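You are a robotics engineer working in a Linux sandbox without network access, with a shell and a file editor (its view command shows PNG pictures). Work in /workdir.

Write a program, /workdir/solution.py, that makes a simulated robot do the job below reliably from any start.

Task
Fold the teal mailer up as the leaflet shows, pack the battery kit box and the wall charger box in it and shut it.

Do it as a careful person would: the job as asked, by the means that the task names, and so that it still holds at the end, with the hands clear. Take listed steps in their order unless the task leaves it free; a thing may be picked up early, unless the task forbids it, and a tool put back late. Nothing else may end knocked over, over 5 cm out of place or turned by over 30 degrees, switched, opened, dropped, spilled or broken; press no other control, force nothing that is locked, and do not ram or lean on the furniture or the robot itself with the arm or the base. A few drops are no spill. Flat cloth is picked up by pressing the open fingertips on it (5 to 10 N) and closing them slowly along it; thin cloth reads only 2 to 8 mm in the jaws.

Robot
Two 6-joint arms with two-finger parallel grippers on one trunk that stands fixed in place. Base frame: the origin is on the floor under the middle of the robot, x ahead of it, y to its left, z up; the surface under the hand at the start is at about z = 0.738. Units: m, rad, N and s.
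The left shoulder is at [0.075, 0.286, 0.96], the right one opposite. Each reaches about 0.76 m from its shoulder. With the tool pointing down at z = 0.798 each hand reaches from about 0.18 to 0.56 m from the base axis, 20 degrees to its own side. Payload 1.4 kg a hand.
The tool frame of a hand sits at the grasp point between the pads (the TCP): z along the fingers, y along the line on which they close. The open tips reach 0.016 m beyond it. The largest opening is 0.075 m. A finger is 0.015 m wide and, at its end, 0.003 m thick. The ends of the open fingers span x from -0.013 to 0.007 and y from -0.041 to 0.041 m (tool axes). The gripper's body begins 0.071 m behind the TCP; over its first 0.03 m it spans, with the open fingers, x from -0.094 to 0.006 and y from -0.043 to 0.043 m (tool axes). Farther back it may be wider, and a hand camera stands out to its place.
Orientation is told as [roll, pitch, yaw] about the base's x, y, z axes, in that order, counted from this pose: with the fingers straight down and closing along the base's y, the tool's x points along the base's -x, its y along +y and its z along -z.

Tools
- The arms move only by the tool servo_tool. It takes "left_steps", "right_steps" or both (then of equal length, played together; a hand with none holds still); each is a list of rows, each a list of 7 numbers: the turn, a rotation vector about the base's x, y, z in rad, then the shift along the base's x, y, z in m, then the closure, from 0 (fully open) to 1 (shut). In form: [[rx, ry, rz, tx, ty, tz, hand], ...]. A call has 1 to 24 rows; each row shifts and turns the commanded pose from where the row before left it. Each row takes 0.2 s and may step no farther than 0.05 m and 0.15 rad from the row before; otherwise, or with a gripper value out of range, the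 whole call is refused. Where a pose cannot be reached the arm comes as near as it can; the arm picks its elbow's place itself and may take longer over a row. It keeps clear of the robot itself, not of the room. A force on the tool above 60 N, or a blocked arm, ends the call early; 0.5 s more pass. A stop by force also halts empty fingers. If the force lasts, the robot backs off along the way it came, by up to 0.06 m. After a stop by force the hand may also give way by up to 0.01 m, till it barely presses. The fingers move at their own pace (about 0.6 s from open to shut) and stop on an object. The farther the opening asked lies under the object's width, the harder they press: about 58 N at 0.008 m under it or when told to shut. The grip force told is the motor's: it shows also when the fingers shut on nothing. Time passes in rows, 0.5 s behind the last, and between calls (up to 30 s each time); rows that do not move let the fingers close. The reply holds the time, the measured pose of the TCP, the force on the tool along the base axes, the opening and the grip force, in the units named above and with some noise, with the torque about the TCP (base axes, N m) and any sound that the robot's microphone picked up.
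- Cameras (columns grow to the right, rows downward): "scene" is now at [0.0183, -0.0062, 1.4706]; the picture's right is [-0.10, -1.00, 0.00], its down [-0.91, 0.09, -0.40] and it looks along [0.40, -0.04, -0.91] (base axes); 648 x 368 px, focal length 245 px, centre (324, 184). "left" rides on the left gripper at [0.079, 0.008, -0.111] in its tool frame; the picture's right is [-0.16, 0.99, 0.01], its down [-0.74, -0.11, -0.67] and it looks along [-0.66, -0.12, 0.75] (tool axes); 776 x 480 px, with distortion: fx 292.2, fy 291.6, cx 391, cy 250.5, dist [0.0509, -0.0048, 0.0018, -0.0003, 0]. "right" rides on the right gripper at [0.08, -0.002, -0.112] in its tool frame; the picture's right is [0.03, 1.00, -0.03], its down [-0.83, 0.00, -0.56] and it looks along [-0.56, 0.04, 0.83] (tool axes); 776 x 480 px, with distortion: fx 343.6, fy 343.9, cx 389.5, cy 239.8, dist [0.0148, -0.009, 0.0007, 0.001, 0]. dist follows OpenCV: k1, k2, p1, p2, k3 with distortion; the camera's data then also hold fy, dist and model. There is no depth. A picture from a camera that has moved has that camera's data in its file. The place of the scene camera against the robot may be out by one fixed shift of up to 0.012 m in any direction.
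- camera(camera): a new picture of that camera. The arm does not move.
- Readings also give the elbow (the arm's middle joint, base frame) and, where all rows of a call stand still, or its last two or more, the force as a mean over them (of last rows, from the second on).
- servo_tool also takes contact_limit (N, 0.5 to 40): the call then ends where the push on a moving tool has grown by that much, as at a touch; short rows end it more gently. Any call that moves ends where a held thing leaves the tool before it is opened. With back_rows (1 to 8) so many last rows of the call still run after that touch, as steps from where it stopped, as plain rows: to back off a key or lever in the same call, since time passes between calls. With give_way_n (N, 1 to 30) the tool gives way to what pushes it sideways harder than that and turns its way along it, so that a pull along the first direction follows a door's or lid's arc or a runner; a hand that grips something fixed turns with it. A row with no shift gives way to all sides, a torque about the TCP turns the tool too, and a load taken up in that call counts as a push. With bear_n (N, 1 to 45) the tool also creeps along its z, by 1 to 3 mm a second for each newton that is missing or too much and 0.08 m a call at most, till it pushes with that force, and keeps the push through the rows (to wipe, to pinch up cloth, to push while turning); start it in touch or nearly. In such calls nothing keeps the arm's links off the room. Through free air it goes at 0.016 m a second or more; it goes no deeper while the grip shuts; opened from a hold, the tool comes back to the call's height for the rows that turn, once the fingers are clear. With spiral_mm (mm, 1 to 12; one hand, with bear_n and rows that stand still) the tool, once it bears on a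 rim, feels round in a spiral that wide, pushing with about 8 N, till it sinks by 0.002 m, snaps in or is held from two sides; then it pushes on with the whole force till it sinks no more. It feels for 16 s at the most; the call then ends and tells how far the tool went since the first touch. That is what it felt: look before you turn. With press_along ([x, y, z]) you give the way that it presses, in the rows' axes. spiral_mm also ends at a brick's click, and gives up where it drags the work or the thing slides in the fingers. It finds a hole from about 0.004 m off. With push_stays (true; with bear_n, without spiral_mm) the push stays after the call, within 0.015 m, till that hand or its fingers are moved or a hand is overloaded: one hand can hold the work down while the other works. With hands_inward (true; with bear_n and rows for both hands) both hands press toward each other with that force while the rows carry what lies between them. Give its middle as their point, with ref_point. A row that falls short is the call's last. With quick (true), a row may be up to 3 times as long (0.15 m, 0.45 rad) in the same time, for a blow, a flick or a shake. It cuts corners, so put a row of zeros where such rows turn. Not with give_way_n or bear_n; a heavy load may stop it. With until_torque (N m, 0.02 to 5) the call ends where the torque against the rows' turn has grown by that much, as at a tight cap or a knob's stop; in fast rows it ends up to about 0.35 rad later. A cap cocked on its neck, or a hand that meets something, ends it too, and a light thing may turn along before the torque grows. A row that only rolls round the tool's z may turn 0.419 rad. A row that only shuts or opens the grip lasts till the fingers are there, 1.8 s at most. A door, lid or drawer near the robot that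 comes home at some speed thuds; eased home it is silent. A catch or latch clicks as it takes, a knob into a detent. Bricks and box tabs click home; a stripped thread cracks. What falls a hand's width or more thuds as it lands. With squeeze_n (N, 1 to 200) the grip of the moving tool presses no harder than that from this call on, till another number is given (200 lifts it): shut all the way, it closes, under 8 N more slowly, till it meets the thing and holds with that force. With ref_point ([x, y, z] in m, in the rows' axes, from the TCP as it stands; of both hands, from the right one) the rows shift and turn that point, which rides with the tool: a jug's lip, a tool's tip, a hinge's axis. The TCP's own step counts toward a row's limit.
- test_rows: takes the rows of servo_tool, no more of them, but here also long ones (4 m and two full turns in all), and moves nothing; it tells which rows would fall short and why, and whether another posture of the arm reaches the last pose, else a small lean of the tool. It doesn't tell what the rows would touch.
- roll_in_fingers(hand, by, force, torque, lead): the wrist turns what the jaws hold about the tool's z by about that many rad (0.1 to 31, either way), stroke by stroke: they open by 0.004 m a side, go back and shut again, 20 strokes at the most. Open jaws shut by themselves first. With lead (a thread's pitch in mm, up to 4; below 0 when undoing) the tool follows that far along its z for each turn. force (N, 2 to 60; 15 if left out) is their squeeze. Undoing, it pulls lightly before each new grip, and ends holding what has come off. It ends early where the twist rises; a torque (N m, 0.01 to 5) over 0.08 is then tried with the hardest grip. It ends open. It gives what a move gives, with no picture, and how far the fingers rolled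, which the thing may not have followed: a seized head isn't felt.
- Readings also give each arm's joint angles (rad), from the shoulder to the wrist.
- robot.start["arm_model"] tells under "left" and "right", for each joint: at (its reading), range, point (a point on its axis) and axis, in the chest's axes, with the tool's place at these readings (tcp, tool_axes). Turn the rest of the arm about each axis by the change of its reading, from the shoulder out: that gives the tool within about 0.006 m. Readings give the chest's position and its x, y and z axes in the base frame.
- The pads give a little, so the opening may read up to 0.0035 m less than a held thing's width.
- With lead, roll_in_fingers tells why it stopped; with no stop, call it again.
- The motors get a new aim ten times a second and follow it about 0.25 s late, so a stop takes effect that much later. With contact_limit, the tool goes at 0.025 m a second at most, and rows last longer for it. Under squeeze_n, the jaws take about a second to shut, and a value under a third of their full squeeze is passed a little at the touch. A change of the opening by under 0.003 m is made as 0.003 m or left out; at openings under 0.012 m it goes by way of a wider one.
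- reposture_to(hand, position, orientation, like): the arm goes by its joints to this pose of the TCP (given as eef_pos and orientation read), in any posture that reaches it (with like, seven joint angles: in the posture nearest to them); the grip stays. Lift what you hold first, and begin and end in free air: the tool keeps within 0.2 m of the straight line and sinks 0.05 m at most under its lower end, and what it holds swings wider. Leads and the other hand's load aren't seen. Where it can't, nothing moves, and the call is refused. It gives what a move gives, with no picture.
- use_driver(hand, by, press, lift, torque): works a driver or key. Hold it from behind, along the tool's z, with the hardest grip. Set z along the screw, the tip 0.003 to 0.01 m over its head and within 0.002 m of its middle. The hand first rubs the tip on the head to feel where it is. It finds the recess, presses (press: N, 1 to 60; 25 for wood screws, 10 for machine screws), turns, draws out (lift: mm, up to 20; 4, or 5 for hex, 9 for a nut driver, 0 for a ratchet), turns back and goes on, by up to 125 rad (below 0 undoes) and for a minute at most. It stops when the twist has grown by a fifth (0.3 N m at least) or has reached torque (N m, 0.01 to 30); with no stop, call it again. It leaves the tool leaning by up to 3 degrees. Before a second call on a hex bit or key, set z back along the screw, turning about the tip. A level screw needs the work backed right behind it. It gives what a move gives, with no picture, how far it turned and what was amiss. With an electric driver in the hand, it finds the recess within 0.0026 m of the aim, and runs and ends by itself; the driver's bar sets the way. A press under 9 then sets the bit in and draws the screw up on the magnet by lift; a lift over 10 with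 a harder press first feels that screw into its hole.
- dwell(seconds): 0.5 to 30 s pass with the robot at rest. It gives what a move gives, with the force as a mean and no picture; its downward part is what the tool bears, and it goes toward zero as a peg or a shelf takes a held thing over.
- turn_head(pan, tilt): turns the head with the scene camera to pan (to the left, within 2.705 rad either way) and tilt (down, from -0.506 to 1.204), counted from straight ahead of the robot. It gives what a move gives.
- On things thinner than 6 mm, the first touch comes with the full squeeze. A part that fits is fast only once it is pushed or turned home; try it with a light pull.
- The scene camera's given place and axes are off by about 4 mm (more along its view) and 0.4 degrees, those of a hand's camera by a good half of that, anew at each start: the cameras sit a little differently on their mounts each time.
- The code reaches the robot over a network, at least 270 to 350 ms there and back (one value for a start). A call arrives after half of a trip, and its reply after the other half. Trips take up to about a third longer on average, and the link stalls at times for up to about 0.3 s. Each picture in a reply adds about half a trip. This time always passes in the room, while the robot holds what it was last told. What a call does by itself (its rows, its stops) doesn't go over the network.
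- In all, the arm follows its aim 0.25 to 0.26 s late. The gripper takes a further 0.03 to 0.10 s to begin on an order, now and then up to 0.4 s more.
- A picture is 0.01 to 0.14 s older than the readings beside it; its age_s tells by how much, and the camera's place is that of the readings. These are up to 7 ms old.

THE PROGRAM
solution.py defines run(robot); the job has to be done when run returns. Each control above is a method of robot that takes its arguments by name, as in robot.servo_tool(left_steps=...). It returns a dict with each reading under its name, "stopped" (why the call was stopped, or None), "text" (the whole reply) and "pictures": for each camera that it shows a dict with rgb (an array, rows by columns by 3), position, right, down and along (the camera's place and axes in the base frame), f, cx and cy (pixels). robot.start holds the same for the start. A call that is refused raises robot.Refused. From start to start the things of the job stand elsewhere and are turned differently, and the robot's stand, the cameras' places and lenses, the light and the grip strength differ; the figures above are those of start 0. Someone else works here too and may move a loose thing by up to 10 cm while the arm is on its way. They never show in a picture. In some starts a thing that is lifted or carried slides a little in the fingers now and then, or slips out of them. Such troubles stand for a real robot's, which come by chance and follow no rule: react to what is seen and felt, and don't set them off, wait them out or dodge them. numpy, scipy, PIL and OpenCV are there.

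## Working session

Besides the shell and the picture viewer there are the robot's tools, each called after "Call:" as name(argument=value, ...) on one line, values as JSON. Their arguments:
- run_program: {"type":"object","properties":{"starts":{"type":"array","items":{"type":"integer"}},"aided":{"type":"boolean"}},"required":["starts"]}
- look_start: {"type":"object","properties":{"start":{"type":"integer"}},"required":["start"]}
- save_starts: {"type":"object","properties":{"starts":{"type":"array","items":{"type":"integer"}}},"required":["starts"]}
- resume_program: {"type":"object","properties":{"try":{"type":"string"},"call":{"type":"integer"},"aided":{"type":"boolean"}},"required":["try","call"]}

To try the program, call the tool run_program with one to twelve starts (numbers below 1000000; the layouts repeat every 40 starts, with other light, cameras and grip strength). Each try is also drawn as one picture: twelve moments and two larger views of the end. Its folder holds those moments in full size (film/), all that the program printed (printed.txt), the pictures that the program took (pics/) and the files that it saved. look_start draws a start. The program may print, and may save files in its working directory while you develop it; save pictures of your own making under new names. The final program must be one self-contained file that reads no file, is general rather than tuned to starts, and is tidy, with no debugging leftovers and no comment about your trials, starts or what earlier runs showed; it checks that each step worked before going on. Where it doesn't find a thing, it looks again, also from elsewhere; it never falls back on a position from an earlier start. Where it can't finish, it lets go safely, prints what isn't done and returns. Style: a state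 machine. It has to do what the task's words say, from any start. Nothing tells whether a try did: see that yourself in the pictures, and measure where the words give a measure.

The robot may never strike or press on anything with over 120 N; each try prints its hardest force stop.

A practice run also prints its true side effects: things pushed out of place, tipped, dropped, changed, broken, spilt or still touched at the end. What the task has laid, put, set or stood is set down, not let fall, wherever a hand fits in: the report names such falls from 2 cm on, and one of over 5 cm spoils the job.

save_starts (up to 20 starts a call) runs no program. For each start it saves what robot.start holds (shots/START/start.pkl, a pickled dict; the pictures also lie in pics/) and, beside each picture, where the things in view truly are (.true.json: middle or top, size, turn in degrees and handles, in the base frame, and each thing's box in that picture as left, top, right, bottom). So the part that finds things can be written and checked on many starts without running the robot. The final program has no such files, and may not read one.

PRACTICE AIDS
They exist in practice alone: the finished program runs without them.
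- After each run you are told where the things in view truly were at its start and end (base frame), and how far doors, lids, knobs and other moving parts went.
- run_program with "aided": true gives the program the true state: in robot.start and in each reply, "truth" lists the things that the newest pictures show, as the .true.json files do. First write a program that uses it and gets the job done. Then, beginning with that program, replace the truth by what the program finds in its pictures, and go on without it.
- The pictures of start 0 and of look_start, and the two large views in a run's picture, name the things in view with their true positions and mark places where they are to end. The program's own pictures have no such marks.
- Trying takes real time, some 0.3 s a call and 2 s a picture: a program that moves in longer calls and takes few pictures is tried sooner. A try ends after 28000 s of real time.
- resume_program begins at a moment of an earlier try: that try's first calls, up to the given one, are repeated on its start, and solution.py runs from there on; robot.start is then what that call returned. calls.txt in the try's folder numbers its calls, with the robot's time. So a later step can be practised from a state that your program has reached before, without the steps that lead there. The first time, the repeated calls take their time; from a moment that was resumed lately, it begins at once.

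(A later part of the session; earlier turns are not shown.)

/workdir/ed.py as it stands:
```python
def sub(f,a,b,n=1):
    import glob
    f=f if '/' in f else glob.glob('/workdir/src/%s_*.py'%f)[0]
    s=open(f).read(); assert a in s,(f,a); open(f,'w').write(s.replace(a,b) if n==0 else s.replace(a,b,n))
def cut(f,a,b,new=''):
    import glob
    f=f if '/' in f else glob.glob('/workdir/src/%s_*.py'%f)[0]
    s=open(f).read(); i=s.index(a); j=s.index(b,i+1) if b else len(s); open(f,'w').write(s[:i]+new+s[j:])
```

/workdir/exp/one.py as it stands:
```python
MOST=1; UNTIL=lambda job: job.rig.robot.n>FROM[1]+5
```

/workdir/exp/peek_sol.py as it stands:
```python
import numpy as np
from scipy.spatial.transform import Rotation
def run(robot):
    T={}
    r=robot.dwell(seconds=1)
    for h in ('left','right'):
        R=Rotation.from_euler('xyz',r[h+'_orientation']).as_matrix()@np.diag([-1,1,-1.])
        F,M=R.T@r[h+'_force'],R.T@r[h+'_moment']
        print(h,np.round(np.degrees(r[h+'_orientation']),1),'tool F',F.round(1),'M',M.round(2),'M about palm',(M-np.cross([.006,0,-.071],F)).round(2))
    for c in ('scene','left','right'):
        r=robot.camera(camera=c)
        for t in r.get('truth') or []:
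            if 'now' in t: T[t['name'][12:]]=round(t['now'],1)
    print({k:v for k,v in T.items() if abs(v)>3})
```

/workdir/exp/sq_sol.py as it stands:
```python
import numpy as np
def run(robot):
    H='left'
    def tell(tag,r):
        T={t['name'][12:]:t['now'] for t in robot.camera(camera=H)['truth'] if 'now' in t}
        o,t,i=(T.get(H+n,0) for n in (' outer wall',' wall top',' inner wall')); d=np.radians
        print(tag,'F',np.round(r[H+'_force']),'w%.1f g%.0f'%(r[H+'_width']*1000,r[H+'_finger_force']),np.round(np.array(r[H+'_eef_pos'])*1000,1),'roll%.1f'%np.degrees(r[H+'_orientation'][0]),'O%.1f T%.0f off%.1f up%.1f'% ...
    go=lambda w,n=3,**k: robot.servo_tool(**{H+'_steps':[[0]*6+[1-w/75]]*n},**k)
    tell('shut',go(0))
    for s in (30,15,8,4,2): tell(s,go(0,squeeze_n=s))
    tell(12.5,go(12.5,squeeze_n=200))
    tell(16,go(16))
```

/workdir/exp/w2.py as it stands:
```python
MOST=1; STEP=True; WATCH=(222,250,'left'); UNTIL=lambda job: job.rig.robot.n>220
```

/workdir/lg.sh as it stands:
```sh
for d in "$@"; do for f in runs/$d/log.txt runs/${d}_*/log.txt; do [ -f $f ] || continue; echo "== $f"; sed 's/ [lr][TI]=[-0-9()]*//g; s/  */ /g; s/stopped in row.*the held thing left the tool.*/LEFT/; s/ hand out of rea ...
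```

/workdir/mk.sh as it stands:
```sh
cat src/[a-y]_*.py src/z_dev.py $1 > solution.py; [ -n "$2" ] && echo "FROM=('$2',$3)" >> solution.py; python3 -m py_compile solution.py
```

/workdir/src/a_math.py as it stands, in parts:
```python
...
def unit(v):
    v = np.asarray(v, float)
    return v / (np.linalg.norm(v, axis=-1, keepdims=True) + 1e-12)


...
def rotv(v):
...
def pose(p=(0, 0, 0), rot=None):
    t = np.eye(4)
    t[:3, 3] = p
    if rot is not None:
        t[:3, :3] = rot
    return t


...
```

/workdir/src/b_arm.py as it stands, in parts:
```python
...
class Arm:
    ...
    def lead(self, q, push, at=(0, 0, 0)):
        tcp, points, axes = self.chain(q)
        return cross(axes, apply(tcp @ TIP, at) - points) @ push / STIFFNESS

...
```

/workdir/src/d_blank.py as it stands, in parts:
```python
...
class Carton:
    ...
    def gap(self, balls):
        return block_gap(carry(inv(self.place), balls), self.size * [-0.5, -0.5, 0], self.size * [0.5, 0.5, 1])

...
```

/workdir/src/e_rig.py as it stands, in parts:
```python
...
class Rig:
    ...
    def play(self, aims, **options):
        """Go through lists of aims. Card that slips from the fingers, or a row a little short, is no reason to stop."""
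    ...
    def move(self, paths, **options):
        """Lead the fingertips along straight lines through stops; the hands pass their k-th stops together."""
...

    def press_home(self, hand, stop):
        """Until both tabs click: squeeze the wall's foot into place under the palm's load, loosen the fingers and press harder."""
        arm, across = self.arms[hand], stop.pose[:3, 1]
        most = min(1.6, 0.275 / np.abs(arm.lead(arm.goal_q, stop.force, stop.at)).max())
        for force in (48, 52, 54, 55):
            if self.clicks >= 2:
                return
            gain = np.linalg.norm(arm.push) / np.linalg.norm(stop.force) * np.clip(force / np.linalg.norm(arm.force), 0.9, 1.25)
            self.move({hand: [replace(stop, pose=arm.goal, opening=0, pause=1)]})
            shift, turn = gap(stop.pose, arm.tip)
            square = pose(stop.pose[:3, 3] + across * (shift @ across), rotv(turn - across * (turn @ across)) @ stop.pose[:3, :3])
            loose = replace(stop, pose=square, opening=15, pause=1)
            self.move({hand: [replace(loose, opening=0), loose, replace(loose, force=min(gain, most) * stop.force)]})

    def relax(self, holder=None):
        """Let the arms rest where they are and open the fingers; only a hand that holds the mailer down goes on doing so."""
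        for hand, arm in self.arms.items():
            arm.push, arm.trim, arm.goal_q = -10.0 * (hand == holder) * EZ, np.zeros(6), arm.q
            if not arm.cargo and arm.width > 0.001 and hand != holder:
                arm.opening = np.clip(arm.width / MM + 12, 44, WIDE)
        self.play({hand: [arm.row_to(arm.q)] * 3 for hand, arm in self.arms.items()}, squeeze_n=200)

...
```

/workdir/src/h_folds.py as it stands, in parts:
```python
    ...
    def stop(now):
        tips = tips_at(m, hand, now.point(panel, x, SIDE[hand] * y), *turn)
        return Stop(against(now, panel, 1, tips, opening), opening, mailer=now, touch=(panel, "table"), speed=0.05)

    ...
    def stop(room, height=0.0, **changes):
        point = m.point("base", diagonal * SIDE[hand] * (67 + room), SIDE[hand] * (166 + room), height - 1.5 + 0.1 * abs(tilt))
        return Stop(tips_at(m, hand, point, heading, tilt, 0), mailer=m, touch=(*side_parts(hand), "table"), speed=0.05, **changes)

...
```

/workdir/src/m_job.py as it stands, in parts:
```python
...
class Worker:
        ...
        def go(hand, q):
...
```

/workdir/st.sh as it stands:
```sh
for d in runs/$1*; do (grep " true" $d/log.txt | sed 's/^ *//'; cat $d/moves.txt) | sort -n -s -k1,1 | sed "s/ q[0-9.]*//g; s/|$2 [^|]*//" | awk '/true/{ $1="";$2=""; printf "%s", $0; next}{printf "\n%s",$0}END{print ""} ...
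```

Call:
resume_program(try="144_start38", call=447, aided=true)

```text
start 38: the program ran to its end; ended at 1132 s after 19 calls; force stops 1, the hardest at 67 N; side effects: post box is still touched; post box left roll is still touched; picture: runs/150_start38/film.png
truly, at the start (base frame, m): teal mailer middle [0.353, 0.156, 0.743], turned -83.0 degrees; battery kit box middle [0.324, -0.204, 0.751], turned -27.0 degrees; teal mailer inside top [0.357, 0.156, 0.744], turned -83.0 degrees; wall charger box middle [0.548, -0.177, 0.754], turned 137.0 degrees; teal mailer front wall middle [0.253, 0.143, 0.743], turned to 0.0 degrees (shut 90.0, open 0.0); teal mailer left front ear middle [0.236, 0.277, 0.743], turned to -0.0 degrees (shut 90.0, open 0.0); camera module middle [0.488, -0.402, 0.759], turned -81.0 degrees; teal mailer left outer wall middle [0.334, 0.298, 0.743], turned to 0.0 degrees (shut 90.0, open 0.0); teal mailer right front ear middle [0.271, 0.009, 0.743], turned to -0.0 degrees (shut 90.0, open 0.0); lens ring middle [0.498, -0.462, 0.756], turned -81.0 degrees; teal mailer back wall middle [0.453, 0.169, 0.743], turned to -0.0 degrees (shut 90.0, open 0.0); camera module middle [0.48, -0.355, 0.759], turned -81.0 degrees; teal mailer right outer wall middle [0.371, 0.014, 0.743], turned to 0.0 degrees (shut 90.0, open 0.0); lens ring middle [0.506, -0.51, 0.756], turned -81.0 degrees; teal mailer left wall top middle [0.329, 0.335, 0.743], turned to 0.0 degrees (shut 90.0, open 0.0); teal mailer right wall top middle [0.376, -0.024, 0.743], turned to 0.0 degrees (shut 90.0, open 0.0)
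truly, at the end (base frame, m): teal mailer middle [0.428, 0.074, 0.743], turned -91.0 degrees; battery kit box middle [0.357, -0.375, 0.751], turned 0.0 degrees; teal mailer inside top [0.432, 0.074, 0.744], turned -91.0 degrees; wall charger box middle [0.378, -0.476, 0.754], turned 90.0 degrees; teal mailer left outer wall middle [0.429, 0.183, 0.778], turned to 89.9 degrees (shut 90.0, open 0.0); teal mailer left inner wall middle [0.429, 0.176, 0.78], turned to 109.3 degrees (shut 90.0, open 0.0); teal mailer left back ear middle [0.469, 0.179, 0.779], turned to 89.6 degrees (shut 90.0, open 0.0); teal mailer left wall top middle [0.429, 0.18, 0.813], turned to 69.4 degrees (shut 90.0, open 0.0); teal mailer left front ear middle [0.389, 0.18, 0.779], turned to 89.6 degrees (shut 90.0, open 0.0); teal mailer right front ear middle [0.386, -0.033, 0.779], turned to 84.3 degrees (shut 90.0, open 0.0); teal mailer front wall middle [0.357, 0.075, 0.777], turned to 83.7 degrees (shut 90.0, open 0.0); teal mailer right back ear middle [0.467, -0.035, 0.779], turned to 82.4 degrees (shut 90.0, open 0.0); teal mailer right outer wall middle [0.426, -0.069, 0.743], turned to 0.4 degrees (shut 90.0, open 0.0); teal mailer back wall middle [0.498, 0.074, 0.777], turned to 83.7 degrees (shut 90.0, open 0.0); teal mailer right wall top middle [0.426, -0.106, 0.743], turned to 2.0 degrees (shut 90.0, open 0.0); teal mailer left lid wing middle [0.527, 0.175, 0.878], turned to -79.5 degrees (shut 90.0, open 0.0)
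truly, parts that move: teal mailer front wall turns from 90 (shut) to 0 (open) degrees: 0 at the start, 0 to 146.7 on the way, 83.7 at the end; teal mailer left front ear turns from 90 (shut) to 0 (open) degrees: -0 at the start, -22 to 157.7 on the way, 89.6 at the end; teal mailer left outer wall turns from 90 (shut) to 0 (open) degrees: 0 at the start, -5.2 to 93.3 on the way, 89.9 at the end; teal mailer right front ear turns from 90 (shut) to 0 (open) degrees: -0 at the start, -22 to 157.6 on the way, 84.3 at the end; teal mailer back wall turns from 90 (shut) to 0 (open) degrees: -0 at the start, -0 to 147.1 on the way, 83.7 at the end; teal mailer right outer wall turns from 90 (shut) to 0 (open) degrees: 0 at the start, -1.1 to 4.4 on the way, 0.4 at the end; teal mailer left wall top turns from 90 (shut) to 0 (open) degrees: 0 at the start, -0.4 to 70.6 on the way, 69.4 at the end; teal mailer right wall top turns from 90 (shut) to 0 (open) degrees: 0 at the start, -0.4 to 3.9 on the way, 2 at the end
```

```bash
cd /workdir && sh st.sh 150 r | tail -9; sh lg.sh 150; sh lg.sh 144_start34; sh mk.sh exp/one.py 144_start54 511
```

```text
457 |l -0,106,66 e-9.8,8.7,-8.8 F-0,7,0 p-0,-1,-2 w70.2 
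459 |l 11,103,21 e1.9,-2.3,8.7 F-6,0,10 p0,0,-3 w16.9 
460 |l 13,106,16 e3.8,1.3,4.1 F-3,0,6 p0,0,-3 w8.3 
461 |l 13,107,5 e3.9,-0.6,-0.7 F-4,-1,38 p6,0,-40 w11.2 
462 |l 13,106,5 e4.0,-1.4,-0.9 F-7,3,39 p6,0,-40 w9.0 
463 |l 14,102,5 e4.3,-3.6,-0.9 F-4,-3,39 p7,0,-50 w15.1 
464 |l 15,104,6 e6.0,-1.6,0.6 F-8,1,31 p6,0,-40 w8.6 
465 |l 15,102,5 e5.7,-2.8,-1.4 F-8,-1,56 p9,0,-62 w15.1 
466 |l 21,102,15 e11.4,-2.9,9.7 F-4,-0,8 p6,0,-40 w12.2 
== runs/150_start38/log.txt

resumed /workdir/runs/144_start38/ck_0447_.pkl
447 PLAN fold_side l[9,14,34,57] r[-14,35,38,29,8]
 [466] stopped in row 3 (left hand): the force on the tool passed its limit at 67 N (the readings are from after the 
!! sides: stopped in row 3 (left hand): the force on the tool passed its limit at 67 N (the readings are from after the stop)
END recover 466 real 86 cpu 6
== runs/144_start34/log.txt

 box b 389,-89 -13 
 box w 588,-26 40 
100 PLAN drag l[30,5] r[30,5] > 0.96 @379,116/3.3
154 PLAN lift_front l[47,104,19] r[104,73,102,7,-10] > 0.96 B=0
171 PLAN lift_ear r[-86,12] l[-12,35,45,26,12] > 0.96 rFE=13
189 PLAN lift_front r[107,20] l[107,8,82,6,18] > 0.95 tilt7.2 B=7
208 PLAN raise_front r[62,74,24,-17,-20] l[107,68,89,7,19] > 0.89 @383,115/4.7 F=38 B=25
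227 PLAN drag r[45,15,62]
 [232] LEFT
!! place: the fingers have caught something > 0.91 @410,179/-1.7 tilt17.9 F=43 > 0.94 tilt17.6
253 PLAN hold_base l[6,0,65,24,-18] > 0.94 tilt18.4
262 PLAN hold_base r[5,-16,70,27,-16] > 0.93 tilt19.4
270 PLAN hold_base r[5,-6,69,25,-16] > 0.90 @405,178/-1.5
278 PLAN drag r[45,15,62]
 [284] LEFT
!! place: the fingers have caught something > 0.95 @403,177/0.1 tilt21.3 > 0.95 tilt21.7
304 PLAN hold_base l[6,0,64,24,-15] > 0.90 @397,176/0.2
313 PLAN raise_back r[205,136,12,26,64,182,121,12,-1,69] l[4,-1,58,26,-25] > 0.95 B=44
325 PLAN drag r[45,15,62]
 [331] LEFT
!! place: the fingers have caught something > 0.93 @407,177/0.4 B=39 > 0.95
351 PLAN crease_back r[187,124,14,24,70,34,19,67,134,82,-10,-10,32] l[2,206,83,33] 21s > 0.95 B=84 lBE=-22 rBE=-21
369 PLAN drag r[45,15,62]
 [376] LEFT > 0.95 @420,172/-0.1 B=78
391 PLAN crease_back l[186,125,-11,9,58,4,23,73,134,84,25,-14,21]M3@6 r[-1,200,86,36] > 0.95 B=85
407 PLAN crease_front r[-35,90,20,-23,-20] l[0,200,83,35] > 0.88 F=91 lFE=-34 rFE=-35
432 PLAN crease_back_ear l[-3,8,59,-14,17,62,-12,45,17,52,27,-42,16] r[0,200,85,35] > 0.89 B=74 lBE=87
447 PLAN twist_front_ear l[0,15] r[0,200,85,35] > 0.88 F=85 lFE=84
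465 PLAN crease_back_ear r[-2,8,59,-15,17,62,-15,47,17,52,27,-42,15] l[0,200,83,35] > 0.89 B=64 rBE=84
481 PLAN twist_front_ear r[3,24] l[0,200,83,35] > 0.87 rFE=85
499 PLAN lift_side l[0,11] r[-12,35,45,26,12] > 0.88
514 PLAN lift_side r[0,11] l[-12,35,45,26,12] > 0.87
531 PLAN lift_side r[0,11] l[-12,35,45,26,12] > 0.87
547 PLAN stand_back l[171,136,27,35,44] r[-15,35,33,29,8] > 0.84 B=86
559 PLAN fold_side l[12,15,34,57] r[-13,35,43,26,10] > 0.80 lO=88
594 PLAN fold_side l[12,18,34,55] r[-12,35,45,29,13]
!! sides: something is in the way of the fingers > 0.77 lO=53 > 0.81
614 PLAN fold_side l[12,18,34,55] r[-13,35,44,27,10]
 [623] stopped in row 8 (left hand): the force on the tool passed its limit at 62 N (the readings are from after the 
!! sides: stopped in row 8 (left hand): the force on the tool passed its limit at 62 N (the readings are from after the stop) > 0.84 > 0.83
638 PLAN fold_side l[7,18,32,55]R9@2 T7@2 r[-12,38,33,25,11]
 [648] LEFT
 [652] heard: click, click > 0.85 B=91 lO=88
663 PLAN fold_side r[14,17,35,50]O4@1 l[-21,35,7,25,7] B5@23
!! sides: something is in the way of the fingers > 0.89 > 0.79
END clear 685 real 1882 cpu 181
```

Call:
resume_program(try="144_start54", call=511, aided=true)

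```text
start 54: the program ran to its end; ended at 1293 s after 30 calls; force stops 0; side effects: none; picture: runs/151_start54/film.png
truly, at the start (base frame, m): teal mailer middle [0.315, 0.16, 0.743], turned -67.0 degrees; battery kit box middle [0.337, -0.135, 0.751], turned 115.0 degrees; teal mailer inside top [0.319, 0.161, 0.745], turned -67.0 degrees; wall charger box middle [0.603, -0.099, 0.755], turned -117.0 degrees; teal mailer back wall middle [0.409, 0.199, 0.743], turned to -0.0 degrees (shut 90.0, open 0.0); teal mailer left outer wall middle [0.26, 0.292, 0.743], turned to 0.0 degrees (shut 90.0, open 0.0); teal mailer left back ear middle [0.355, 0.323, 0.743], turned to 0.0 degrees (shut 90.0, open 0.0); teal mailer front wall middle [0.222, 0.121, 0.743], turned to 0.0 degrees (shut 90.0, open 0.0); teal mailer left wall top middle [0.245, 0.327, 0.743], turned to 0.0 degrees (shut 90.0, open 0.0); teal mailer left front ear middle [0.171, 0.246, 0.743], turned to -0.0 degrees (shut 90.0, open 0.0); teal mailer lid middle [0.5, 0.237, 0.743], turned to -0.0 degrees (shut 90.0, open 0.0); lens ring middle [0.425, -0.419, 0.758], turned -84.0 degrees; lens ring middle [0.42, -0.367, 0.758], turned -84.0 degrees; teal mailer left inner wall middle [0.231, 0.361, 0.743], turned to 0.0 degrees (shut 90.0, open 0.0); teal mailer right back ear middle [0.459, 0.074, 0.743], turned to 0.0 degrees (shut 90.0, open 0.0); teal mailer right outer wall middle [0.371, 0.028, 0.743], turned to 0.0 degrees (shut 90.0, open 0.0)
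truly, at the end (base frame, m): teal mailer middle [0.433, 0.167, 0.743], turned -89.0 degrees; battery kit box middle [0.303, -0.238, 0.751], turned -26.0 degrees; teal mailer inside top [0.437, 0.167, 0.745], turned -89.0 degrees; wall charger box middle [0.322, -0.352, 0.755], turned 89.0 degrees; teal mailer left lid wing middle [0.5, 0.291, 0.879], turned to 1.3 degrees (shut 90.0, open 0.0); teal mailer tuck flap middle [0.505, 0.168, 0.973], turned to -0.0 degrees (shut 90.0, open 0.0); teal mailer right lid wing middle [0.503, 0.045, 0.879], turned to 1.3 degrees (shut 90.0, open 0.0); teal mailer left wall top middle [0.432, 0.272, 0.813], turned to 90.4 degrees (shut 90.0, open 0.0); teal mailer lid middle [0.502, 0.168, 0.877], turned to -0.7 degrees (shut 90.0, open 0.0); teal mailer right wall top middle [0.435, 0.061, 0.812], turned to 93.1 degrees (shut 90.0, open 0.0); teal mailer left outer wall middle [0.432, 0.275, 0.778], turned to 89.6 degrees (shut 90.0, open 0.0); teal mailer left inner wall middle [0.432, 0.268, 0.778], turned to 89.0 degrees (shut 90.0, open 0.0); teal mailer left front ear middle [0.395, 0.271, 0.777], turned to 89.6 degrees (shut 90.0, open 0.0); teal mailer left back ear middle [0.469, 0.272, 0.777], turned to 89.6 degrees (shut 90.0, open 0.0); teal mailer right outer wall middle [0.435, 0.058, 0.778], turned to 89.6 degrees (shut 90.0, open 0.0); teal mailer right inner wall middle [0.434, 0.065, 0.778], turned to 86.3 degrees (shut 90.0, open 0.0)
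truly, parts that move: teal mailer back wall turns from 90 (shut) to 0 (open) degrees: -0 at the start, -0 to 148.3 on the way, 89.2 at the end; teal mailer left outer wall turns from 90 (shut) to 0 (open) degrees: 0 at the start, -3 to 92.4 on the way, 89.6 at the end; teal mailer left back ear turns from 90 (shut) to 0 (open) degrees: 0 at the start, -26.8 to 158 on the way, 89.6 at the end; teal mailer front wall turns from 90 (shut) to 0 (open) degrees: 0 at the start, -0.2 to 147.7 on the way, 89.2 at the end; teal mailer left wall top turns from 90 (shut) to 0 (open) degrees: 0 at the start, -0.5 to 91.8 on the way, 90.4 at the end; teal mailer left front ear turns from 90 (shut) to 0 (open) degrees: -0 at the start, -25.1 to 157.7 on the way, 89.6 at the end; teal mailer lid turns from 90 (shut) to 0 (open) degrees: -0 at the start, -1.5 to 16.5 on the way, -0.7 at the end; teal mailer left inner wall turns from 90 (shut) to 0 (open) degrees: 0 at the start, 0 to 110.7 on the way, 89 at the end
```

```bash
cd /workdir && sh st.sh 151 l | tail -9; sh lg.sh 151
```

```text
516 |r 4,-268,1 e-4.6,-2.6,0.1 F-4,-1,3 p0,0,0 w0.0
520 |r 8,-238,3 e-0.7,1.4,1.8 F-3,0,3 p0,0,0 w0.0
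525 |r 0,-105,62 e-8.3,-7.9,-12.4 F-4,-5,2 p-0,1,-2 w69.5
527 |r 8,-97,13 e-0.9,8.0,0.8 F-4,-7,6 p0,0,-3 w26.0
528 |r 9,-105,12 e0.3,-0.3,0.0 F-2,-3,4 p0,0,-3 w8.5
529 |r 10,-109,7 e1.7,-1.8,0.9 F-6,-1,43 p6,0,-40 w13.8
530 |r 11,-109,6 e2.1,-1.2,-0.3 F-9,-6,44 p6,0,-40 w9.5
531 |r 11,-106,5 e1.7,2.4,-1.2 F-7,3,41 p7,0,-44 w14.7
533 |r 9,-107,95 e0.0,-2.0,-0.2 F-0,-0,-2 p0,0,0 w43.5
== runs/151_start54/log.txt

resumed /workdir/runs/144_start54/ck_0511_.pkl
511 PLAN fold_side r[9,17,34,48]O3@1 l[-13,33,41,26,3] B3@23
 [530] heard: click, click > 0.68 rFE=83(90) rBE=82(90) rO=88
END clear 541 real 112 cpu 8
```

```bash
cd /workdir && python3 - <<'E'
from ed import *
sub('e','''            self.move({hand: [replace(stop, pose=arm.goal, opening=0, pause=1)]})
''','''            eased = replace(stop, pose=arm.goal, opening=arm.opening, pause=0)
            self.move({hand: [eased, replace(eased, opening=0, pause=1)]})
''')
E
echo "MOST=1; STEP=True; WATCH=(460,500,'left'); UNTIL=lambda job: job.rig.robot.n>FROM[1]+5" > exp/w2.py; sh mk.sh exp/w2.py 144_start38 447
```

```text
(no output)
```

Call:
resume_program(try="144_start38", call=447, aided=true)

```text
start 38: the program ran to its end; ended at 1175 s after 59 calls; force stops 0; side effects: none; picture: runs/152_start38/film.png
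truly, at the start (base frame, m): teal mailer middle [0.353, 0.156, 0.743], turned -83.0 degrees; battery kit box middle [0.324, -0.204, 0.751], turned -27.0 degrees; teal mailer inside top [0.357, 0.156, 0.744], turned -83.0 degrees; wall charger box middle [0.548, -0.177, 0.754], turned 137.0 degrees; teal mailer front wall middle [0.253, 0.143, 0.743], turned to 0.0 degrees (shut 90.0, open 0.0); teal mailer left front ear middle [0.236, 0.277, 0.743], turned to -0.0 degrees (shut 90.0, open 0.0); camera module middle [0.488, -0.402, 0.759], turned -81.0 degrees; teal mailer left outer wall middle [0.334, 0.298, 0.743], turned to 0.0 degrees (shut 90.0, open 0.0); teal mailer right front ear middle [0.271, 0.009, 0.743], turned to -0.0 degrees (shut 90.0, open 0.0); lens ring middle [0.498, -0.462, 0.756], turned -81.0 degrees; teal mailer back wall middle [0.453, 0.169, 0.743], turned to -0.0 degrees (shut 90.0, open 0.0); camera module middle [0.48, -0.355, 0.759], turned -81.0 degrees; teal mailer right outer wall middle [0.371, 0.014, 0.743], turned to 0.0 degrees (shut 90.0, open 0.0); lens ring middle [0.506, -0.51, 0.756], turned -81.0 degrees; teal mailer left wall top middle [0.329, 0.335, 0.743], turned to 0.0 degrees (shut 90.0, open 0.0); teal mailer right wall top middle [0.376, -0.024, 0.743], turned to 0.0 degrees (shut 90.0, open 0.0)
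truly, at the end (base frame, m): teal mailer middle [0.428, 0.075, 0.743], turned -91.0 degrees; battery kit box middle [0.357, -0.375, 0.751], turned 0.0 degrees; teal mailer inside top [0.432, 0.075, 0.744], turned -91.0 degrees; wall charger box middle [0.378, -0.476, 0.754], turned 90.0 degrees; teal mailer right lid wing middle [0.491, -0.049, 0.878], turned to -2.6 degrees (shut 90.0, open 0.0); teal mailer tuck flap middle [0.483, 0.074, 0.972], turned to -0.1 degrees (shut 90.0, open 0.0); teal mailer left lid wing middle [0.518, 0.175, 0.88], turned to -79.5 degrees (shut 90.0, open 0.0); teal mailer lid middle [0.491, 0.074, 0.876], turned to 7.5 degrees (shut 90.0, open 0.0); teal mailer left wall top middle [0.429, 0.18, 0.812], turned to 92.0 degrees (shut 90.0, open 0.0); teal mailer right back ear middle [0.465, -0.035, 0.777], turned to 82.4 degrees (shut 90.0, open 0.0); teal mailer right front ear middle [0.389, -0.033, 0.777], turned to 84.3 degrees (shut 90.0, open 0.0); teal mailer left outer wall middle [0.429, 0.183, 0.778], turned to 89.6 degrees (shut 90.0, open 0.0); teal mailer left inner wall middle [0.429, 0.176, 0.778], turned to 87.4 degrees (shut 90.0, open 0.0); teal mailer left back ear middle [0.467, 0.179, 0.777], turned to 89.6 degrees (shut 90.0, open 0.0); teal mailer left front ear middle [0.391, 0.18, 0.777], turned to 89.6 degrees (shut 90.0, open 0.0); teal mailer right inner wall middle [0.426, -0.142, 0.753], turned to 13.9 degrees (shut 90.0, open 0.0)
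truly, parts that move: teal mailer front wall turns from 90 (shut) to 0 (open) degrees: 0 at the start, 0 to 87.6 on the way, 87.6 at the end; teal mailer left front ear turns from 90 (shut) to 0 (open) degrees: -0 at the start, -0 to 115.3 on the way, 89.6 at the end; teal mailer left outer wall turns from 90 (shut) to 0 (open) degrees: 0 at the start, 0 to 93.2 on the way, 89.6 at the end; teal mailer right front ear turns from 90 (shut) to 0 (open) degrees: -0 at the start, -0 to 84.3 on the way, 84.3 at the end; teal mailer back wall turns from 90 (shut) to 0 (open) degrees: -0 at the start, -0 to 87.6 on the way, 87.6 at the end; teal mailer right outer wall turns from 90 (shut) to 0 (open) degrees: 0 at the start, 0 to 0.4 on the way, 0.4 at the end; teal mailer left wall top turns from 90 (shut) to 0 (open) degrees: 0 at the start, 0 to 92.2 on the way, 92 at the end; teal mailer right wall top turns from 90 (shut) to 0 (open) degrees: 0 at the start, 0 to 2 on the way, 2 at the end
```

```bash
cd /workdir && sh st.sh 152 r | sed 's/ l[FB]E=[0-9]*//g; s/@[^ ]*//' | tail -n +4; sh lg.sh 152 | grep -v true
```

```text
462 |l -1,93,59 e-10.1,4.2,-3.4 F1,2,1 p0,-0,-2 w70.2    B=79 lO=93 lT=41 lI=38 rT=2
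464 |l -0,91,46 e-9.2,2.3,-0.2 F-4,2,6 p0,0,-3 w64.4    B=79 lO=92 lT=54 lI=51 rT=2
466 |l 4,88,37 e-5.5,0.4,2.6 F-1,-1,1 p0,0,-3 w56.2    B=79 lO=90 lT=52 lI=72 rT=2
468 |l 6,89,27 e-3.7,0.8,1.7 F-2,1,4 p0,0,-3 w47.9    B=80 lO=90 lT=46 lI=94 rT=2
470 |l 7,91,20 e-2.7,0.7,3.1 F-3,2,6 p0,0,-3 w38.5    B=80 lO=89 lT=46 lI=105 rT=2
472 |l 7,101,17 e-2.5,-4.4,5.2 F-5,0,7 p0,0,-3 w22.0    B=82 lO=90 lT=51 lI=115 rT=2
474 |l 7,107,16 e-2.1,1.7,3.8 F-5,1,6 p0,0,-3 w8.6    B=83 lO=90 lT=58 lI=121 rT=2
476 |l 7,105,16 e-2.1,0.0,3.5 F-2,0,-0 p0,0,0 w13.0    B=83 lO=90 lT=56 lI=119 rT=2
478 |l 9,105,11 e-0.3,-2.6,4.3 F-5,2,9 p0,0,-3 w13.0    B=83 lO=90 lT=58 lI=120 rT=2
480 |l 9,108,5 e-0.3,0.1,-1.3 F-7,-2,39 p6,0,-40 w12.6    B=84 lO=90 lT=69 lI=111 rT=2
482 |l 9,108,4 e-0.2,0.1,-1.6 F-7,-2,38 p6,0,-40 w12.6    lO=90 lT=73 lI=107 rT=2
484 |l 9,106,4 e-0.7,-1.1,-2.5 F-11,3,41 p6,0,-40 w9.4    lO=90 lT=78 lI=103 rT=2
486 |l 9,105,4 e0.9,0.3,-0.9 F-6,-0,36 p6,0,-40 w9.0    lO=90 lT=77 lI=103 rT=2
488 |l 9,103,3 e-0.5,-2.9,-2.8 F-3,-3,29 p6,0,-40 w15.1    lO=90 lT=90 lI=91 rT=2
490 |l 9,103,2 e-0.7,-3.3,-3.8 F-3,-4,38 p7,0,-49 w15.1    lO=90 lT=92 lI=88 rT=2
492 |l 10,105,15 e0.5,-0.2,1.5 F1,-1,-2 p0,0,0 w15.1    F=87 lO=90 lT=92 lI=87 rT=2
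494 |l 7,105,15 e-1.9,0.4,0.5 F1,-1,-2 p0,0,0 w44.3    F=88 lO=90 lT=92 lI=87 rT=2
496 |l 9,106,98 e-0.2,0.8,2.8 F-1,0,-2 p0,0,0 w44.3    F=88 lO=90 lT=92 lI=87 rT=2
== runs/152_start38/log.txt

resumed /workdir/runs/144_start38/ck_0447_.pkl
447 PLAN fold_side l[9,14,34,57] r[-14,35,38,29,8]
 [488] heard: click, click
END clear 506 real 145 cpu 7
```

```bash
cd /workdir && sed -e "s/^    tell('shut'.*/    tell('as is',go(15,1)); tell('wait',go(15,10)); tell('shut',go(0)); tell(15,go(15)); tell('wait',go(15,10))/; /for s in/d; /tell(16/d; s/^    tell(12.5.*/    tell('shut',go(0)); tell(12.5,go(12.5))/" exp/sq_sol.py > solution.py
```

```text
(no output)
```

Call:
resume_program(try="150_start38", call=463, aided=true)

```text
start 38: the program ran to its end; ended at 1141 s after 14 calls; force stops 0; side effects: post box is still touched; post box left roll is still touched; picture: runs/153_start38/film.png
truly, at the start (base frame, m): teal mailer middle [0.353, 0.156, 0.743], turned -83.0 degrees; battery kit box middle [0.324, -0.204, 0.751], turned -27.0 degrees; teal mailer inside top [0.357, 0.156, 0.744], turned -83.0 degrees; wall charger box middle [0.548, -0.177, 0.754], turned 137.0 degrees; teal mailer front wall middle [0.253, 0.143, 0.743], turned to 0.0 degrees (shut 90.0, open 0.0); teal mailer left front ear middle [0.236, 0.277, 0.743], turned to -0.0 degrees (shut 90.0, open 0.0); camera module middle [0.488, -0.402, 0.759], turned -81.0 degrees; teal mailer left outer wall middle [0.334, 0.298, 0.743], turned to 0.0 degrees (shut 90.0, open 0.0); teal mailer right front ear middle [0.271, 0.009, 0.743], turned to -0.0 degrees (shut 90.0, open 0.0); lens ring middle [0.498, -0.462, 0.756], turned -81.0 degrees; teal mailer back wall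 middle [0.453, 0.169, 0.743], turned to -0.0 degrees (shut 90.0, open 0.0); camera module middle [0.48, -0.355, 0.759], turned -81.0 degrees; teal mailer right outer wall middle [0.371, 0.014, 0.743], turned to 0.0 degrees (shut 90.0, open 0.0); lens ring middle [0.506, -0.51, 0.756], turned -81.0 degrees; teal mailer left wall top middle [0.329, 0.335, 0.743], turned to 0.0 degrees (shut 90.0, open 0.0); teal mailer right wall top middle [0.376, -0.024, 0.743], turned to 0.0 degrees (shut 90.0, open 0.0)
truly, at the end (base frame, m): teal mailer middle [0.428, 0.074, 0.743], turned -91.0 degrees; teal mailer inside top [0.432, 0.074, 0.744], turned -91.0 degrees; wall charger box middle [0.378, -0.476, 0.754], turned 90.0 degrees; teal mailer left outer wall middle [0.429, 0.183, 0.778], turned to 89.8 degrees (shut 90.0, open 0.0); teal mailer left inner wall middle [0.429, 0.175, 0.78], turned to 108.9 degrees (shut 90.0, open 0.0); teal mailer left wall top middle [0.429, 0.179, 0.813], turned to 69.7 degrees (shut 90.0, open 0.0); teal mailer left front ear middle [0.389, 0.18, 0.779], turned to 89.6 degrees (shut 90.0, open 0.0); teal mailer right front ear middle [0.386, -0.033, 0.779], turned to 84.2 degrees (shut 90.0, open 0.0); teal mailer front wall middle [0.357, 0.075, 0.777], turned to 83.7 degrees (shut 90.0, open 0.0); teal mailer right back ear middle [0.467, -0.035, 0.779], turned to 82.4 degrees (shut 90.0, open 0.0); teal mailer right outer wall middle [0.426, -0.069, 0.743], turned to 0.4 degrees (shut 90.0, open 0.0); teal mailer back wall middle [0.498, 0.073, 0.777], turned to 83.7 degrees (shut 90.0, open 0.0); teal mailer right wall top middle [0.426, -0.107, 0.743], turned to 2.0 degrees (shut 90.0, open 0.0); teal mailer lid middle [0.501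, 0.073, 0.876], turned to 7.5 degrees (shut 90.0, open 0.0); teal mailer right lid wing middle [0.5, -0.05, 0.877], turned to -2.6 degrees (shut 90.0, open 0.0); teal mailer right inner wall middle [0.425, -0.143, 0.753], turned to 13.9 degrees (shut 90.0, open 0.0)
truly, parts that move: teal mailer front wall turns from 90 (shut) to 0 (open) degrees: 0 at the start, 0 to 83.7 on the way, 83.7 at the end; teal mailer left front ear turns from 90 (shut) to 0 (open) degrees: -0 at the start, -0 to 115.8 on the way, 89.6 at the end; teal mailer left outer wall turns from 90 (shut) to 0 (open) degrees: 0 at the start, 0 to 93.3 on the way, 89.8 at the end; teal mailer right front ear turns from 90 (shut) to 0 (open) degrees: -0 at the start, -0 to 84.3 on the way, 84.2 at the end; teal mailer back wall turns from 90 (shut) to 0 (open) degrees: -0 at the start, -0 to 86.3 on the way, 83.7 at the end; teal mailer right outer wall turns from 90 (shut) to 0 (open) degrees: 0 at the start, 0 to 0.4 on the way, 0.4 at the end; teal mailer left wall top turns from 90 (shut) to 0 (open) degrees: 0 at the start, 0 to 70.5 on the way, 69.7 at the end; teal mailer right wall top turns from 90 (shut) to 0 (open) degrees: 0 at the start, 0 to 2 on the way, 2 at the end
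as is F [-5. -2. 40.] w15.1 g0 [425.9 175.9 760.1] roll0.5 O89.8 T70 off1.3 up2.1 None []
wait F [-5. -2. 40.] w15.1 g0 [425.9 175.9 760.1] roll0.5 O89.8 T70 off1.3 up2.1 None []
shut F [-11.   1.  44.] w8.6 g56 [426.3 178.  759.8] roll0.8 O90.3 T70 off-0.4 up2.1 None []
15 F [-6.  0. 45.] w14.8 g1 [426.5 176.2 759.7] roll0.7 O89.8 T70 off1.3 up2.1 None []
wait F [-6. -1. 43.] w14.8 g0 [426.5 176.2 759.8] roll0.7 O89.8 T70 off1.3 up2.1 None []
shut F [-11.   1.  42.] w8.6 g56 [426.5 178.  759.7] roll0.9 O90.3 T70 off-0.5 up2.1 None []
12.5 F [-6. -2. 45.] w13.0 g0 [426.4 177.1 759.9] roll0.6 O89.8 T70 off1.3 up2.1 None []
```

```bash
cd /workdir && cat runs/153*/printed.txt
```

```text
as is F [-5. -2. 40.] w15.1 g0 [425.9 175.9 760.1] roll0.5 O89.8 T70 off1.3 up2.1 None []
wait F [-5. -2. 40.] w15.1 g0 [425.9 175.9 760.1] roll0.5 O89.8 T70 off1.3 up2.1 None []
shut F [-11.   1.  44.] w8.6 g56 [426.3 178.  759.8] roll0.8 O90.3 T70 off-0.4 up2.1 None []
15 F [-6.  0. 45.] w14.8 g1 [426.5 176.2 759.7] roll0.7 O89.8 T70 off1.3 up2.1 None []
wait F [-6. -1. 43.] w14.8 g0 [426.5 176.2 759.8] roll0.7 O89.8 T70 off1.3 up2.1 None []
shut F [-11.   1.  42.] w8.6 g56 [426.5 178.  759.7] roll0.9 O90.3 T70 off-0.5 up2.1 None []
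12.5 F [-6. -2. 45.] w13.0 g0 [426.4 177.1 759.9] roll0.6 O89.8 T70 off1.3 up2.1 None []
```

```bash
cd /workdir && python3 - <<'E'
from ed import *
cut('e','    def press_home','    def relax','''    def press_home(self, hand, stop):
        """Until both tabs click: squeeze the wall's foot over its slots, hold it there lightly while pressing harder, and let go."""
        arm, across, push = self.arms[hand], stop.pose[:3, 1], np.linalg.norm(stop.force)
        most = min(62, push * 0.275 / np.abs(arm.lead(arm.goal_q, stop.force, stop.at)).max())
        for force in (46, 49, 51, 52):
            if self.clicks >= 2:
                return
            push = min(push + np.clip(force - np.linalg.norm(arm.force), -4, 8), most)
            eased = replace(stop, pose=arm.goal, pause=0)
            self.move({hand: [eased, replace(eased, opening=0, pause=1)]})
            shift, turn = gap(stop.pose, arm.tip)
            square = pose(stop.pose[:3, 3] + across * (shift @ across), rotv(turn - across * (turn @ across)) @ stop.pose[:3, :3])
            pressed = replace(stop, pose=square, force=push * unit(stop.force))
            self.move({hand: [replace(pressed, opening=0, pause=12)]}, squeeze_n=2)
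            self.move({hand: [pressed]})
            self.play({hand: [(arm.aim, arm.opening)]}, squeeze_n=200)

''')
E
echo "MOST=1; WATCH=(461,500,'left'); UNTIL=lambda job: job.rig.robot.n>FROM[1]+5" > exp/w2.py; sh mk.sh exp/w2.py 144_start38 447
```

```text
(no output)
```

Call:
resume_program(try="144_start38", call=447, aided=true)

```text
start 38: the program ran to its end; ended at 1158 s after 40 calls; force stops 0; side effects: none; picture: runs/154_start38/film.png
truly, at the start (base frame, m): teal mailer middle [0.353, 0.156, 0.743], turned -83.0 degrees; battery kit box middle [0.324, -0.204, 0.751], turned -27.0 degrees; teal mailer inside top [0.357, 0.156, 0.744], turned -83.0 degrees; wall charger box middle [0.548, -0.177, 0.754], turned 137.0 degrees; teal mailer front wall middle [0.253, 0.143, 0.743], turned to 0.0 degrees (shut 90.0, open 0.0); teal mailer left front ear middle [0.236, 0.277, 0.743], turned to -0.0 degrees (shut 90.0, open 0.0); camera module middle [0.488, -0.402, 0.759], turned -81.0 degrees; teal mailer left outer wall middle [0.334, 0.298, 0.743], turned to 0.0 degrees (shut 90.0, open 0.0); teal mailer right front ear middle [0.271, 0.009, 0.743], turned to -0.0 degrees (shut 90.0, open 0.0); lens ring middle [0.498, -0.462, 0.756], turned -81.0 degrees; teal mailer back wall middle [0.453, 0.169, 0.743], turned to -0.0 degrees (shut 90.0, open 0.0); camera module middle [0.48, -0.355, 0.759], turned -81.0 degrees; teal mailer right outer wall middle [0.371, 0.014, 0.743], turned to 0.0 degrees (shut 90.0, open 0.0); lens ring middle [0.506, -0.51, 0.756], turned -81.0 degrees; teal mailer left wall top middle [0.329, 0.335, 0.743], turned to 0.0 degrees (shut 90.0, open 0.0); teal mailer right wall top middle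 [0.376, -0.024, 0.743], turned to 0.0 degrees (shut 90.0, open 0.0)
truly, at the end (base frame, m): teal mailer middle [0.428, 0.074, 0.743], turned -91.0 degrees; battery kit box middle [0.357, -0.375, 0.751], turned 0.0 degrees; teal mailer inside top [0.432, 0.074, 0.744], turned -91.0 degrees; wall charger box middle [0.378, -0.476, 0.754], turned 90.0 degrees; teal mailer right lid wing middle [0.491, -0.049, 0.878], turned to -2.6 degrees (shut 90.0, open 0.0); teal mailer tuck flap middle [0.483, 0.074, 0.972], turned to -0.1 degrees (shut 90.0, open 0.0); teal mailer left lid wing middle [0.518, 0.175, 0.88], turned to -79.5 degrees (shut 90.0, open 0.0); teal mailer lid middle [0.492, 0.074, 0.876], turned to 7.5 degrees (shut 90.0, open 0.0); teal mailer left wall top middle [0.429, 0.18, 0.812], turned to 93.7 degrees (shut 90.0, open 0.0); teal mailer right front ear middle [0.389, -0.033, 0.777], turned to 84.3 degrees (shut 90.0, open 0.0); teal mailer right back ear middle [0.465, -0.035, 0.777], turned to 82.4 degrees (shut 90.0, open 0.0); teal mailer left outer wall middle [0.429, 0.183, 0.778], turned to 89.6 degrees (shut 90.0, open 0.0); teal mailer left inner wall middle [0.429, 0.176, 0.777], turned to 85.7 degrees (shut 90.0, open 0.0); teal mailer left back ear middle [0.467, 0.179, 0.777], turned to 89.6 degrees (shut 90.0, open 0.0); teal mailer left front ear middle [0.391, 0.18, 0.777], turned to 89.6 degrees (shut 90.0, open 0.0); teal mailer right outer wall middle [0.426, -0.069, 0.743], turned to 0.4 degrees (shut 90.0, open 0.0)
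truly, parts that move: teal mailer front wall turns from 90 (shut) to 0 (open) degrees: 0 at the start, 0 to 87.6 on the way, 87.6 at the end; teal mailer left front ear turns from 90 (shut) to 0 (open) degrees: -0 at the start, -0 to 113.1 on the way, 89.6 at the end; teal mailer left outer wall turns from 90 (shut) to 0 (open) degrees: 0 at the start, 0 to 93 on the way, 89.6 at the end; teal mailer right front ear turns from 90 (shut) to 0 (open) degrees: -0 at the start, -0 to 84.3 on the way, 84.3 at the end; teal mailer back wall turns from 90 (shut) to 0 (open) degrees: -0 at the start, -0 to 87.6 on the way, 87.6 at the end; teal mailer right outer wall turns from 90 (shut) to 0 (open) degrees: 0 at the start, 0 to 0.4 on the way, 0.4 at the end; teal mailer left wall top turns from 90 (shut) to 0 (open) degrees: 0 at the start, 0 to 93.7 on the way, 93.7 at the end; teal mailer right wall top turns from 90 (shut) to 0 (open) degrees: 0 at the start, 0 to 2 on the way, 2 at the end
```

```bash
cd /workdir && sh st.sh 154 r | sed 's/ l[FB]E=[0-9]*//g; s/@[^ ]*//' | tail -n +4; sh lg.sh 154 | grep -v true;  echo "MOST=1; WATCH=(576,620,'left'); UNTIL=lambda job: job.rig.robot.n>FROM[1]+5" > exp/w2.py; sh mk.sh exp/w2.py 144_start34 559
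```

```text
464 |l 8,106,19 e-1.4,1.2,7.5 F-7,2,12 p0,0,-3 w8.3    B=82 lO=90 lT=56 lI=124 rT=2
466 |l 11,107,6 e1.7,-0.7,-0.5 F-6,-1,38 p6,0,-40 w12.2    B=83 lO=90 lT=67 lI=112 rT=2
468 |l 11,105,5 e1.5,-2.0,-0.9 F-9,3,40 p6,0,-40 w9.4    B=84 lO=90 lT=70 lI=110 rT=2
470 |l 11,104,5 e2.1,0.2,-1.1 F-5,-1,42 p7,0,-48 w10.1    lO=90 lT=77 lI=103 rT=2
472 |l 11,104,3 e1.9,-1.0,-3.0 F-6,-2,42 p7,0,-48 w13.0    F=87 lO=90 lT=94 lI=86 rT=2
476 |l 9,103,99 e-0.7,-1.5,3.7 F-1,0,-2 p0,0,0 w43.9    F=88 lO=90 lT=94 lI=86 rT=2
== runs/154_start38/log.txt

resumed /workdir/runs/144_start38/ck_0447_.pkl
447 PLAN fold_side l[9,14,34,57] r[-14,35,38,29,8]
 [463] LEFT
 [472] heard: click, click
END clear 487 real 126 cpu 7
```

Call:
resume_program(try="144_start34", call=559, aided=true)

```text
start 34: the program ran to its end; ended at 1341 s after 31 calls; force stops 0; side effects: none; picture: runs/155_start34/film.png
truly, at the start (base frame, m): teal mailer middle [0.373, 0.251, 0.736], turned -83.0 degrees; battery kit box middle [0.383, -0.093, 0.743], turned -13.0 degrees; teal mailer inside top [0.377, 0.252, 0.737], turned -83.0 degrees; wall charger box middle [0.579, -0.03, 0.746], turned 41.0 degrees; teal mailer front wall middle [0.273, 0.24, 0.736], turned to 0.0 degrees (shut 90.0, open 0.0); teal mailer right front ear middle [0.289, 0.106, 0.736], turned to -0.0 degrees (shut 90.0, open 0.0); teal mailer right outer wall middle [0.389, 0.109, 0.736], turned to 0.0 degrees (shut 90.0, open 0.0); teal mailer back wall middle [0.473, 0.263, 0.736], turned to -0.0 degrees (shut 90.0, open 0.0); teal mailer left front ear middle [0.258, 0.374, 0.736], turned to -0.0 degrees (shut 90.0, open 0.0); lens ring middle [0.479, -0.393, 0.75], turned -85.0 degrees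; teal mailer left outer wall middle [0.356, 0.394, 0.736], turned to 0.0 degrees (shut 90.0, open 0.0); lens ring middle [0.475, -0.344, 0.75], turned -85.0 degrees; teal mailer right wall top middle [0.394, 0.072, 0.736], turned to 0.0 degrees (shut 90.0, open 0.0); camera module middle [0.47, -0.284, 0.752], turned -85.0 degrees; teal mailer right back ear middle [0.488, 0.129, 0.736], turned to 0.0 degrees (shut 90.0, open 0.0); teal mailer left wall top middle [0.352, 0.431, 0.736], turned to 0.0 degrees (shut 90.0, open 0.0)
truly, at the end (base frame, m): teal mailer middle [0.413, 0.168, 0.736], turned -91.0 degrees; battery kit box middle [0.374, -0.286, 0.743], turned -91.0 degrees; teal mailer inside top [0.417, 0.168, 0.737], turned -91.0 degrees; teal mailer right lid wing middle [0.482, 0.044, 0.871], turned to 1.3 degrees (shut 90.0, open 0.0); teal mailer left lid wing middle [0.485, 0.29, 0.871], turned to 1.3 degrees (shut 90.0, open 0.0); teal mailer tuck flap middle [0.487, 0.167, 0.965], turned to 0.1 degrees (shut 90.0, open 0.0); teal mailer left wall top middle [0.414, 0.273, 0.805], turned to 93.6 degrees (shut 90.0, open 0.0); teal mailer lid middle [0.484, 0.167, 0.87], turned to 0.3 degrees (shut 90.0, open 0.0); teal mailer right front ear middle [0.374, 0.061, 0.77], turned to 84.7 degrees (shut 90.0, open 0.0); teal mailer right back ear middle [0.449, 0.058, 0.77], turned to 82.6 degrees (shut 90.0, open 0.0); teal mailer left outer wall middle [0.414, 0.276, 0.771], turned to 89.6 degrees (shut 90.0, open 0.0); teal mailer left inner wall middle [0.414, 0.269, 0.77], turned to 85.8 degrees (shut 90.0, open 0.0); teal mailer left front ear middle [0.377, 0.273, 0.77], turned to 89.6 degrees (shut 90.0, open 0.0); teal mailer left back ear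 middle [0.452, 0.272, 0.77], turned to 89.6 degrees (shut 90.0, open 0.0); teal mailer right inner wall middle [0.41, -0.048, 0.749], turned to 19.7 degrees (shut 90.0, open 0.0); teal mailer right outer wall middle [0.411, 0.025, 0.736], turned to 0.5 degrees (shut 90.0, open 0.0)
truly, parts that move: teal mailer front wall turns from 90 (shut) to 0 (open) degrees: 0 at the start, -0.5 to 159 on the way, 88 at the end; teal mailer right front ear turns from 90 (shut) to 0 (open) degrees: -0 at the start, -64.1 to 158.2 on the way, 84.7 at the end; teal mailer right outer wall turns from 90 (shut) to 0 (open) degrees: 0 at the start, -6.9 to 3.4 on the way, 0.5 at the end; teal mailer back wall turns from 90 (shut) to 0 (open) degrees: -0 at the start, -0 to 152.8 on the way, 87.9 at the end; teal mailer left front ear turns from 90 (shut) to 0 (open) degrees: -0 at the start, -64.1 to 157.3 on the way, 89.6 at the end; teal mailer left outer wall turns from 90 (shut) to 0 (open) degrees: 0 at the start, -0.8 to 90.4 on the way, 89.6 at the end; teal mailer right wall top turns from 90 (shut) to 0 (open) degrees: 0 at the start, -0.5 to 2.3 on the way, 1.4 at the end; teal mailer right back ear turns from 90 (shut) to 0 (open) degrees: 0 at the start, -43.9 to 152.9 on the way, 82.6 at the end
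```

```bash
cd /workdir && sh st.sh 155 r | sed 's/@[^ ]*//' | tail -n +4; sh lg.sh 155 | grep -v true
```

```text
576 |l 6,105,9 e-6.2,0.1,-3.0 F-3,-1,5 p0,0,-3 w8.4    lFE=90 lBE=90 lO=90 lT=59 lI=121 rT=2
578 |l 5,105,-1 e-7.0,-2.1,-6.7 F-4,-0,36 p6,-0,-40 w12.6    lFE=90 lBE=90 lO=90 lT=94 lI=86 rT=2
581 |l 20,103,97 e8.3,-2.0,2.4 F-0,-0,-2 p0,0,0 w44.5    lFE=90 lBE=90 lO=90 lT=94 lI=86
== runs/155_start34/log.txt

resumed /workdir/runs/144_start34/ck_0559_.pkl
559 PLAN fold_side l[12,15,34,57] r[-13,35,43,26,10]
 [578] heard: click, click
END clear 590 real 113 cpu 7
```

```bash
cd /workdir && cat > mv.sh <<'E'
awk -v a=$2 -v b=$3 '$1>=a && $1<=b' runs/$1/moves.txt | sed "s/ q[0-9.]*//g; s/|$4 [^|]*//" | grep '|'; echo
E
sh mv.sh 144_start34 594 675 x | sed 's/|[lr] [^|]* p-*[0-9],-*[0-9],-18 w[-0-9.]*//' | grep '|'; sed -n '/^559 PLAN/,$p' runs/144_start34/log.txt | grep saw
```

```text
600 |l 2,100,66 e-1.2,1.1,20.5 F-15,3,28 p0,0,0 w37.0 
603 |l -26,108,172 e9.5,-0.3,5.6 F-1,-1,-3 p0,0,0 w49.0 |r -9,-34,13 e1.5,2.3,3.2 F1,-1,16 p0,0,-10 w0.0
605 |r -27,-78,116 e3.4,1.3,0.9 F3,3,-0 p0,0,0 w0.0
620 |l 3,130,56 e-0.7,-1.3,3.0 F-1,1,2 p0,0,0 w66.1 
623 |l 22,90,53 e9.7,-15.5,41.3 F-2,3,6 p0,0,-3 w51.5 
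625 |l -36,103,150 e-4.2,-0.4,-4.8 F-0,-1,-2 p0,0,0 w63.8 |r -5,-40,12 e-0.1,-2.3,-1.7 F1,-1,14 p0,0,-10 w0.0
627 |r -28,-84,111 e-1.1,-4.4,-6.3 F2,3,-0 p0,0,0 w0.0
644 |l -7,136,58 e-6.2,-2.5,0.4 F1,2,-3 p0,0,0 w75.0 
649 |l 7,86,40 e0.4,-19.1,27.6 F-25,13,43 p0,0,-3 w45.6 
650 |l 18,100,12 e11.0,-4.5,-0.3 F-2,-3,9 p0,0,-3 w19.6 
651 |l 17,104,11 e9.9,-0.9,-1.5 F2,-0,0 p0,0,-3 w8.1 
652 |l 14,105,0 e7.0,-2.1,-5.6 F-2,-2,31 p6,0,-40 w12.6 
654 |l 17,102,98 e10.0,-2.7,3.3 F-1,-0,-1 p0,0,0 w44.5 
655 |r -17,-40,34 e-4.8,-2.1,-5.1 F1,2,-2 p0,0,0 w0.0
668  |r 13,-264,10 e-0.4,1.2,8.0 F-3,-1,4 p0,0,0 w0.0
672  |r 26,-253,9 e12.5,-13.8,7.3 F-7,-17,17 p0,0,0 w0.0
675 |l -25,35,1 e3.2,-0.1,1.9 F-1,0,17 p0,0,-10 w0.0 |r 7,-303,97 e4.2,2.2,2.3 F2,2,-2 p0,0,0 w0.0
 594 saw 0.80   lO=88 lT=79(69) lI=71(110) rI=8(20) 2s
 608 saw 0.77   lO=53 lI=66 rT=9(1) 1s
 614 saw 0.81   lT=41(44) lI=71(65) rI=10(20) 0s
 630 saw 0.84   lT=21(17) lI=65(70) rT=8(1) 1s
 638 saw 0.83   rI=10(20) 1s
 663 saw 0.85   B=91 lO=88 lT=70(87) lI=55(92) rI=9(20) 1s
 680 saw 0.89   rI=15(20) 0s
 685 saw 0.79   rI=12(20) 0s
```

```bash
cd /workdir && cp exp/peek_sol.py solution.py
```

```text
(no output)
```

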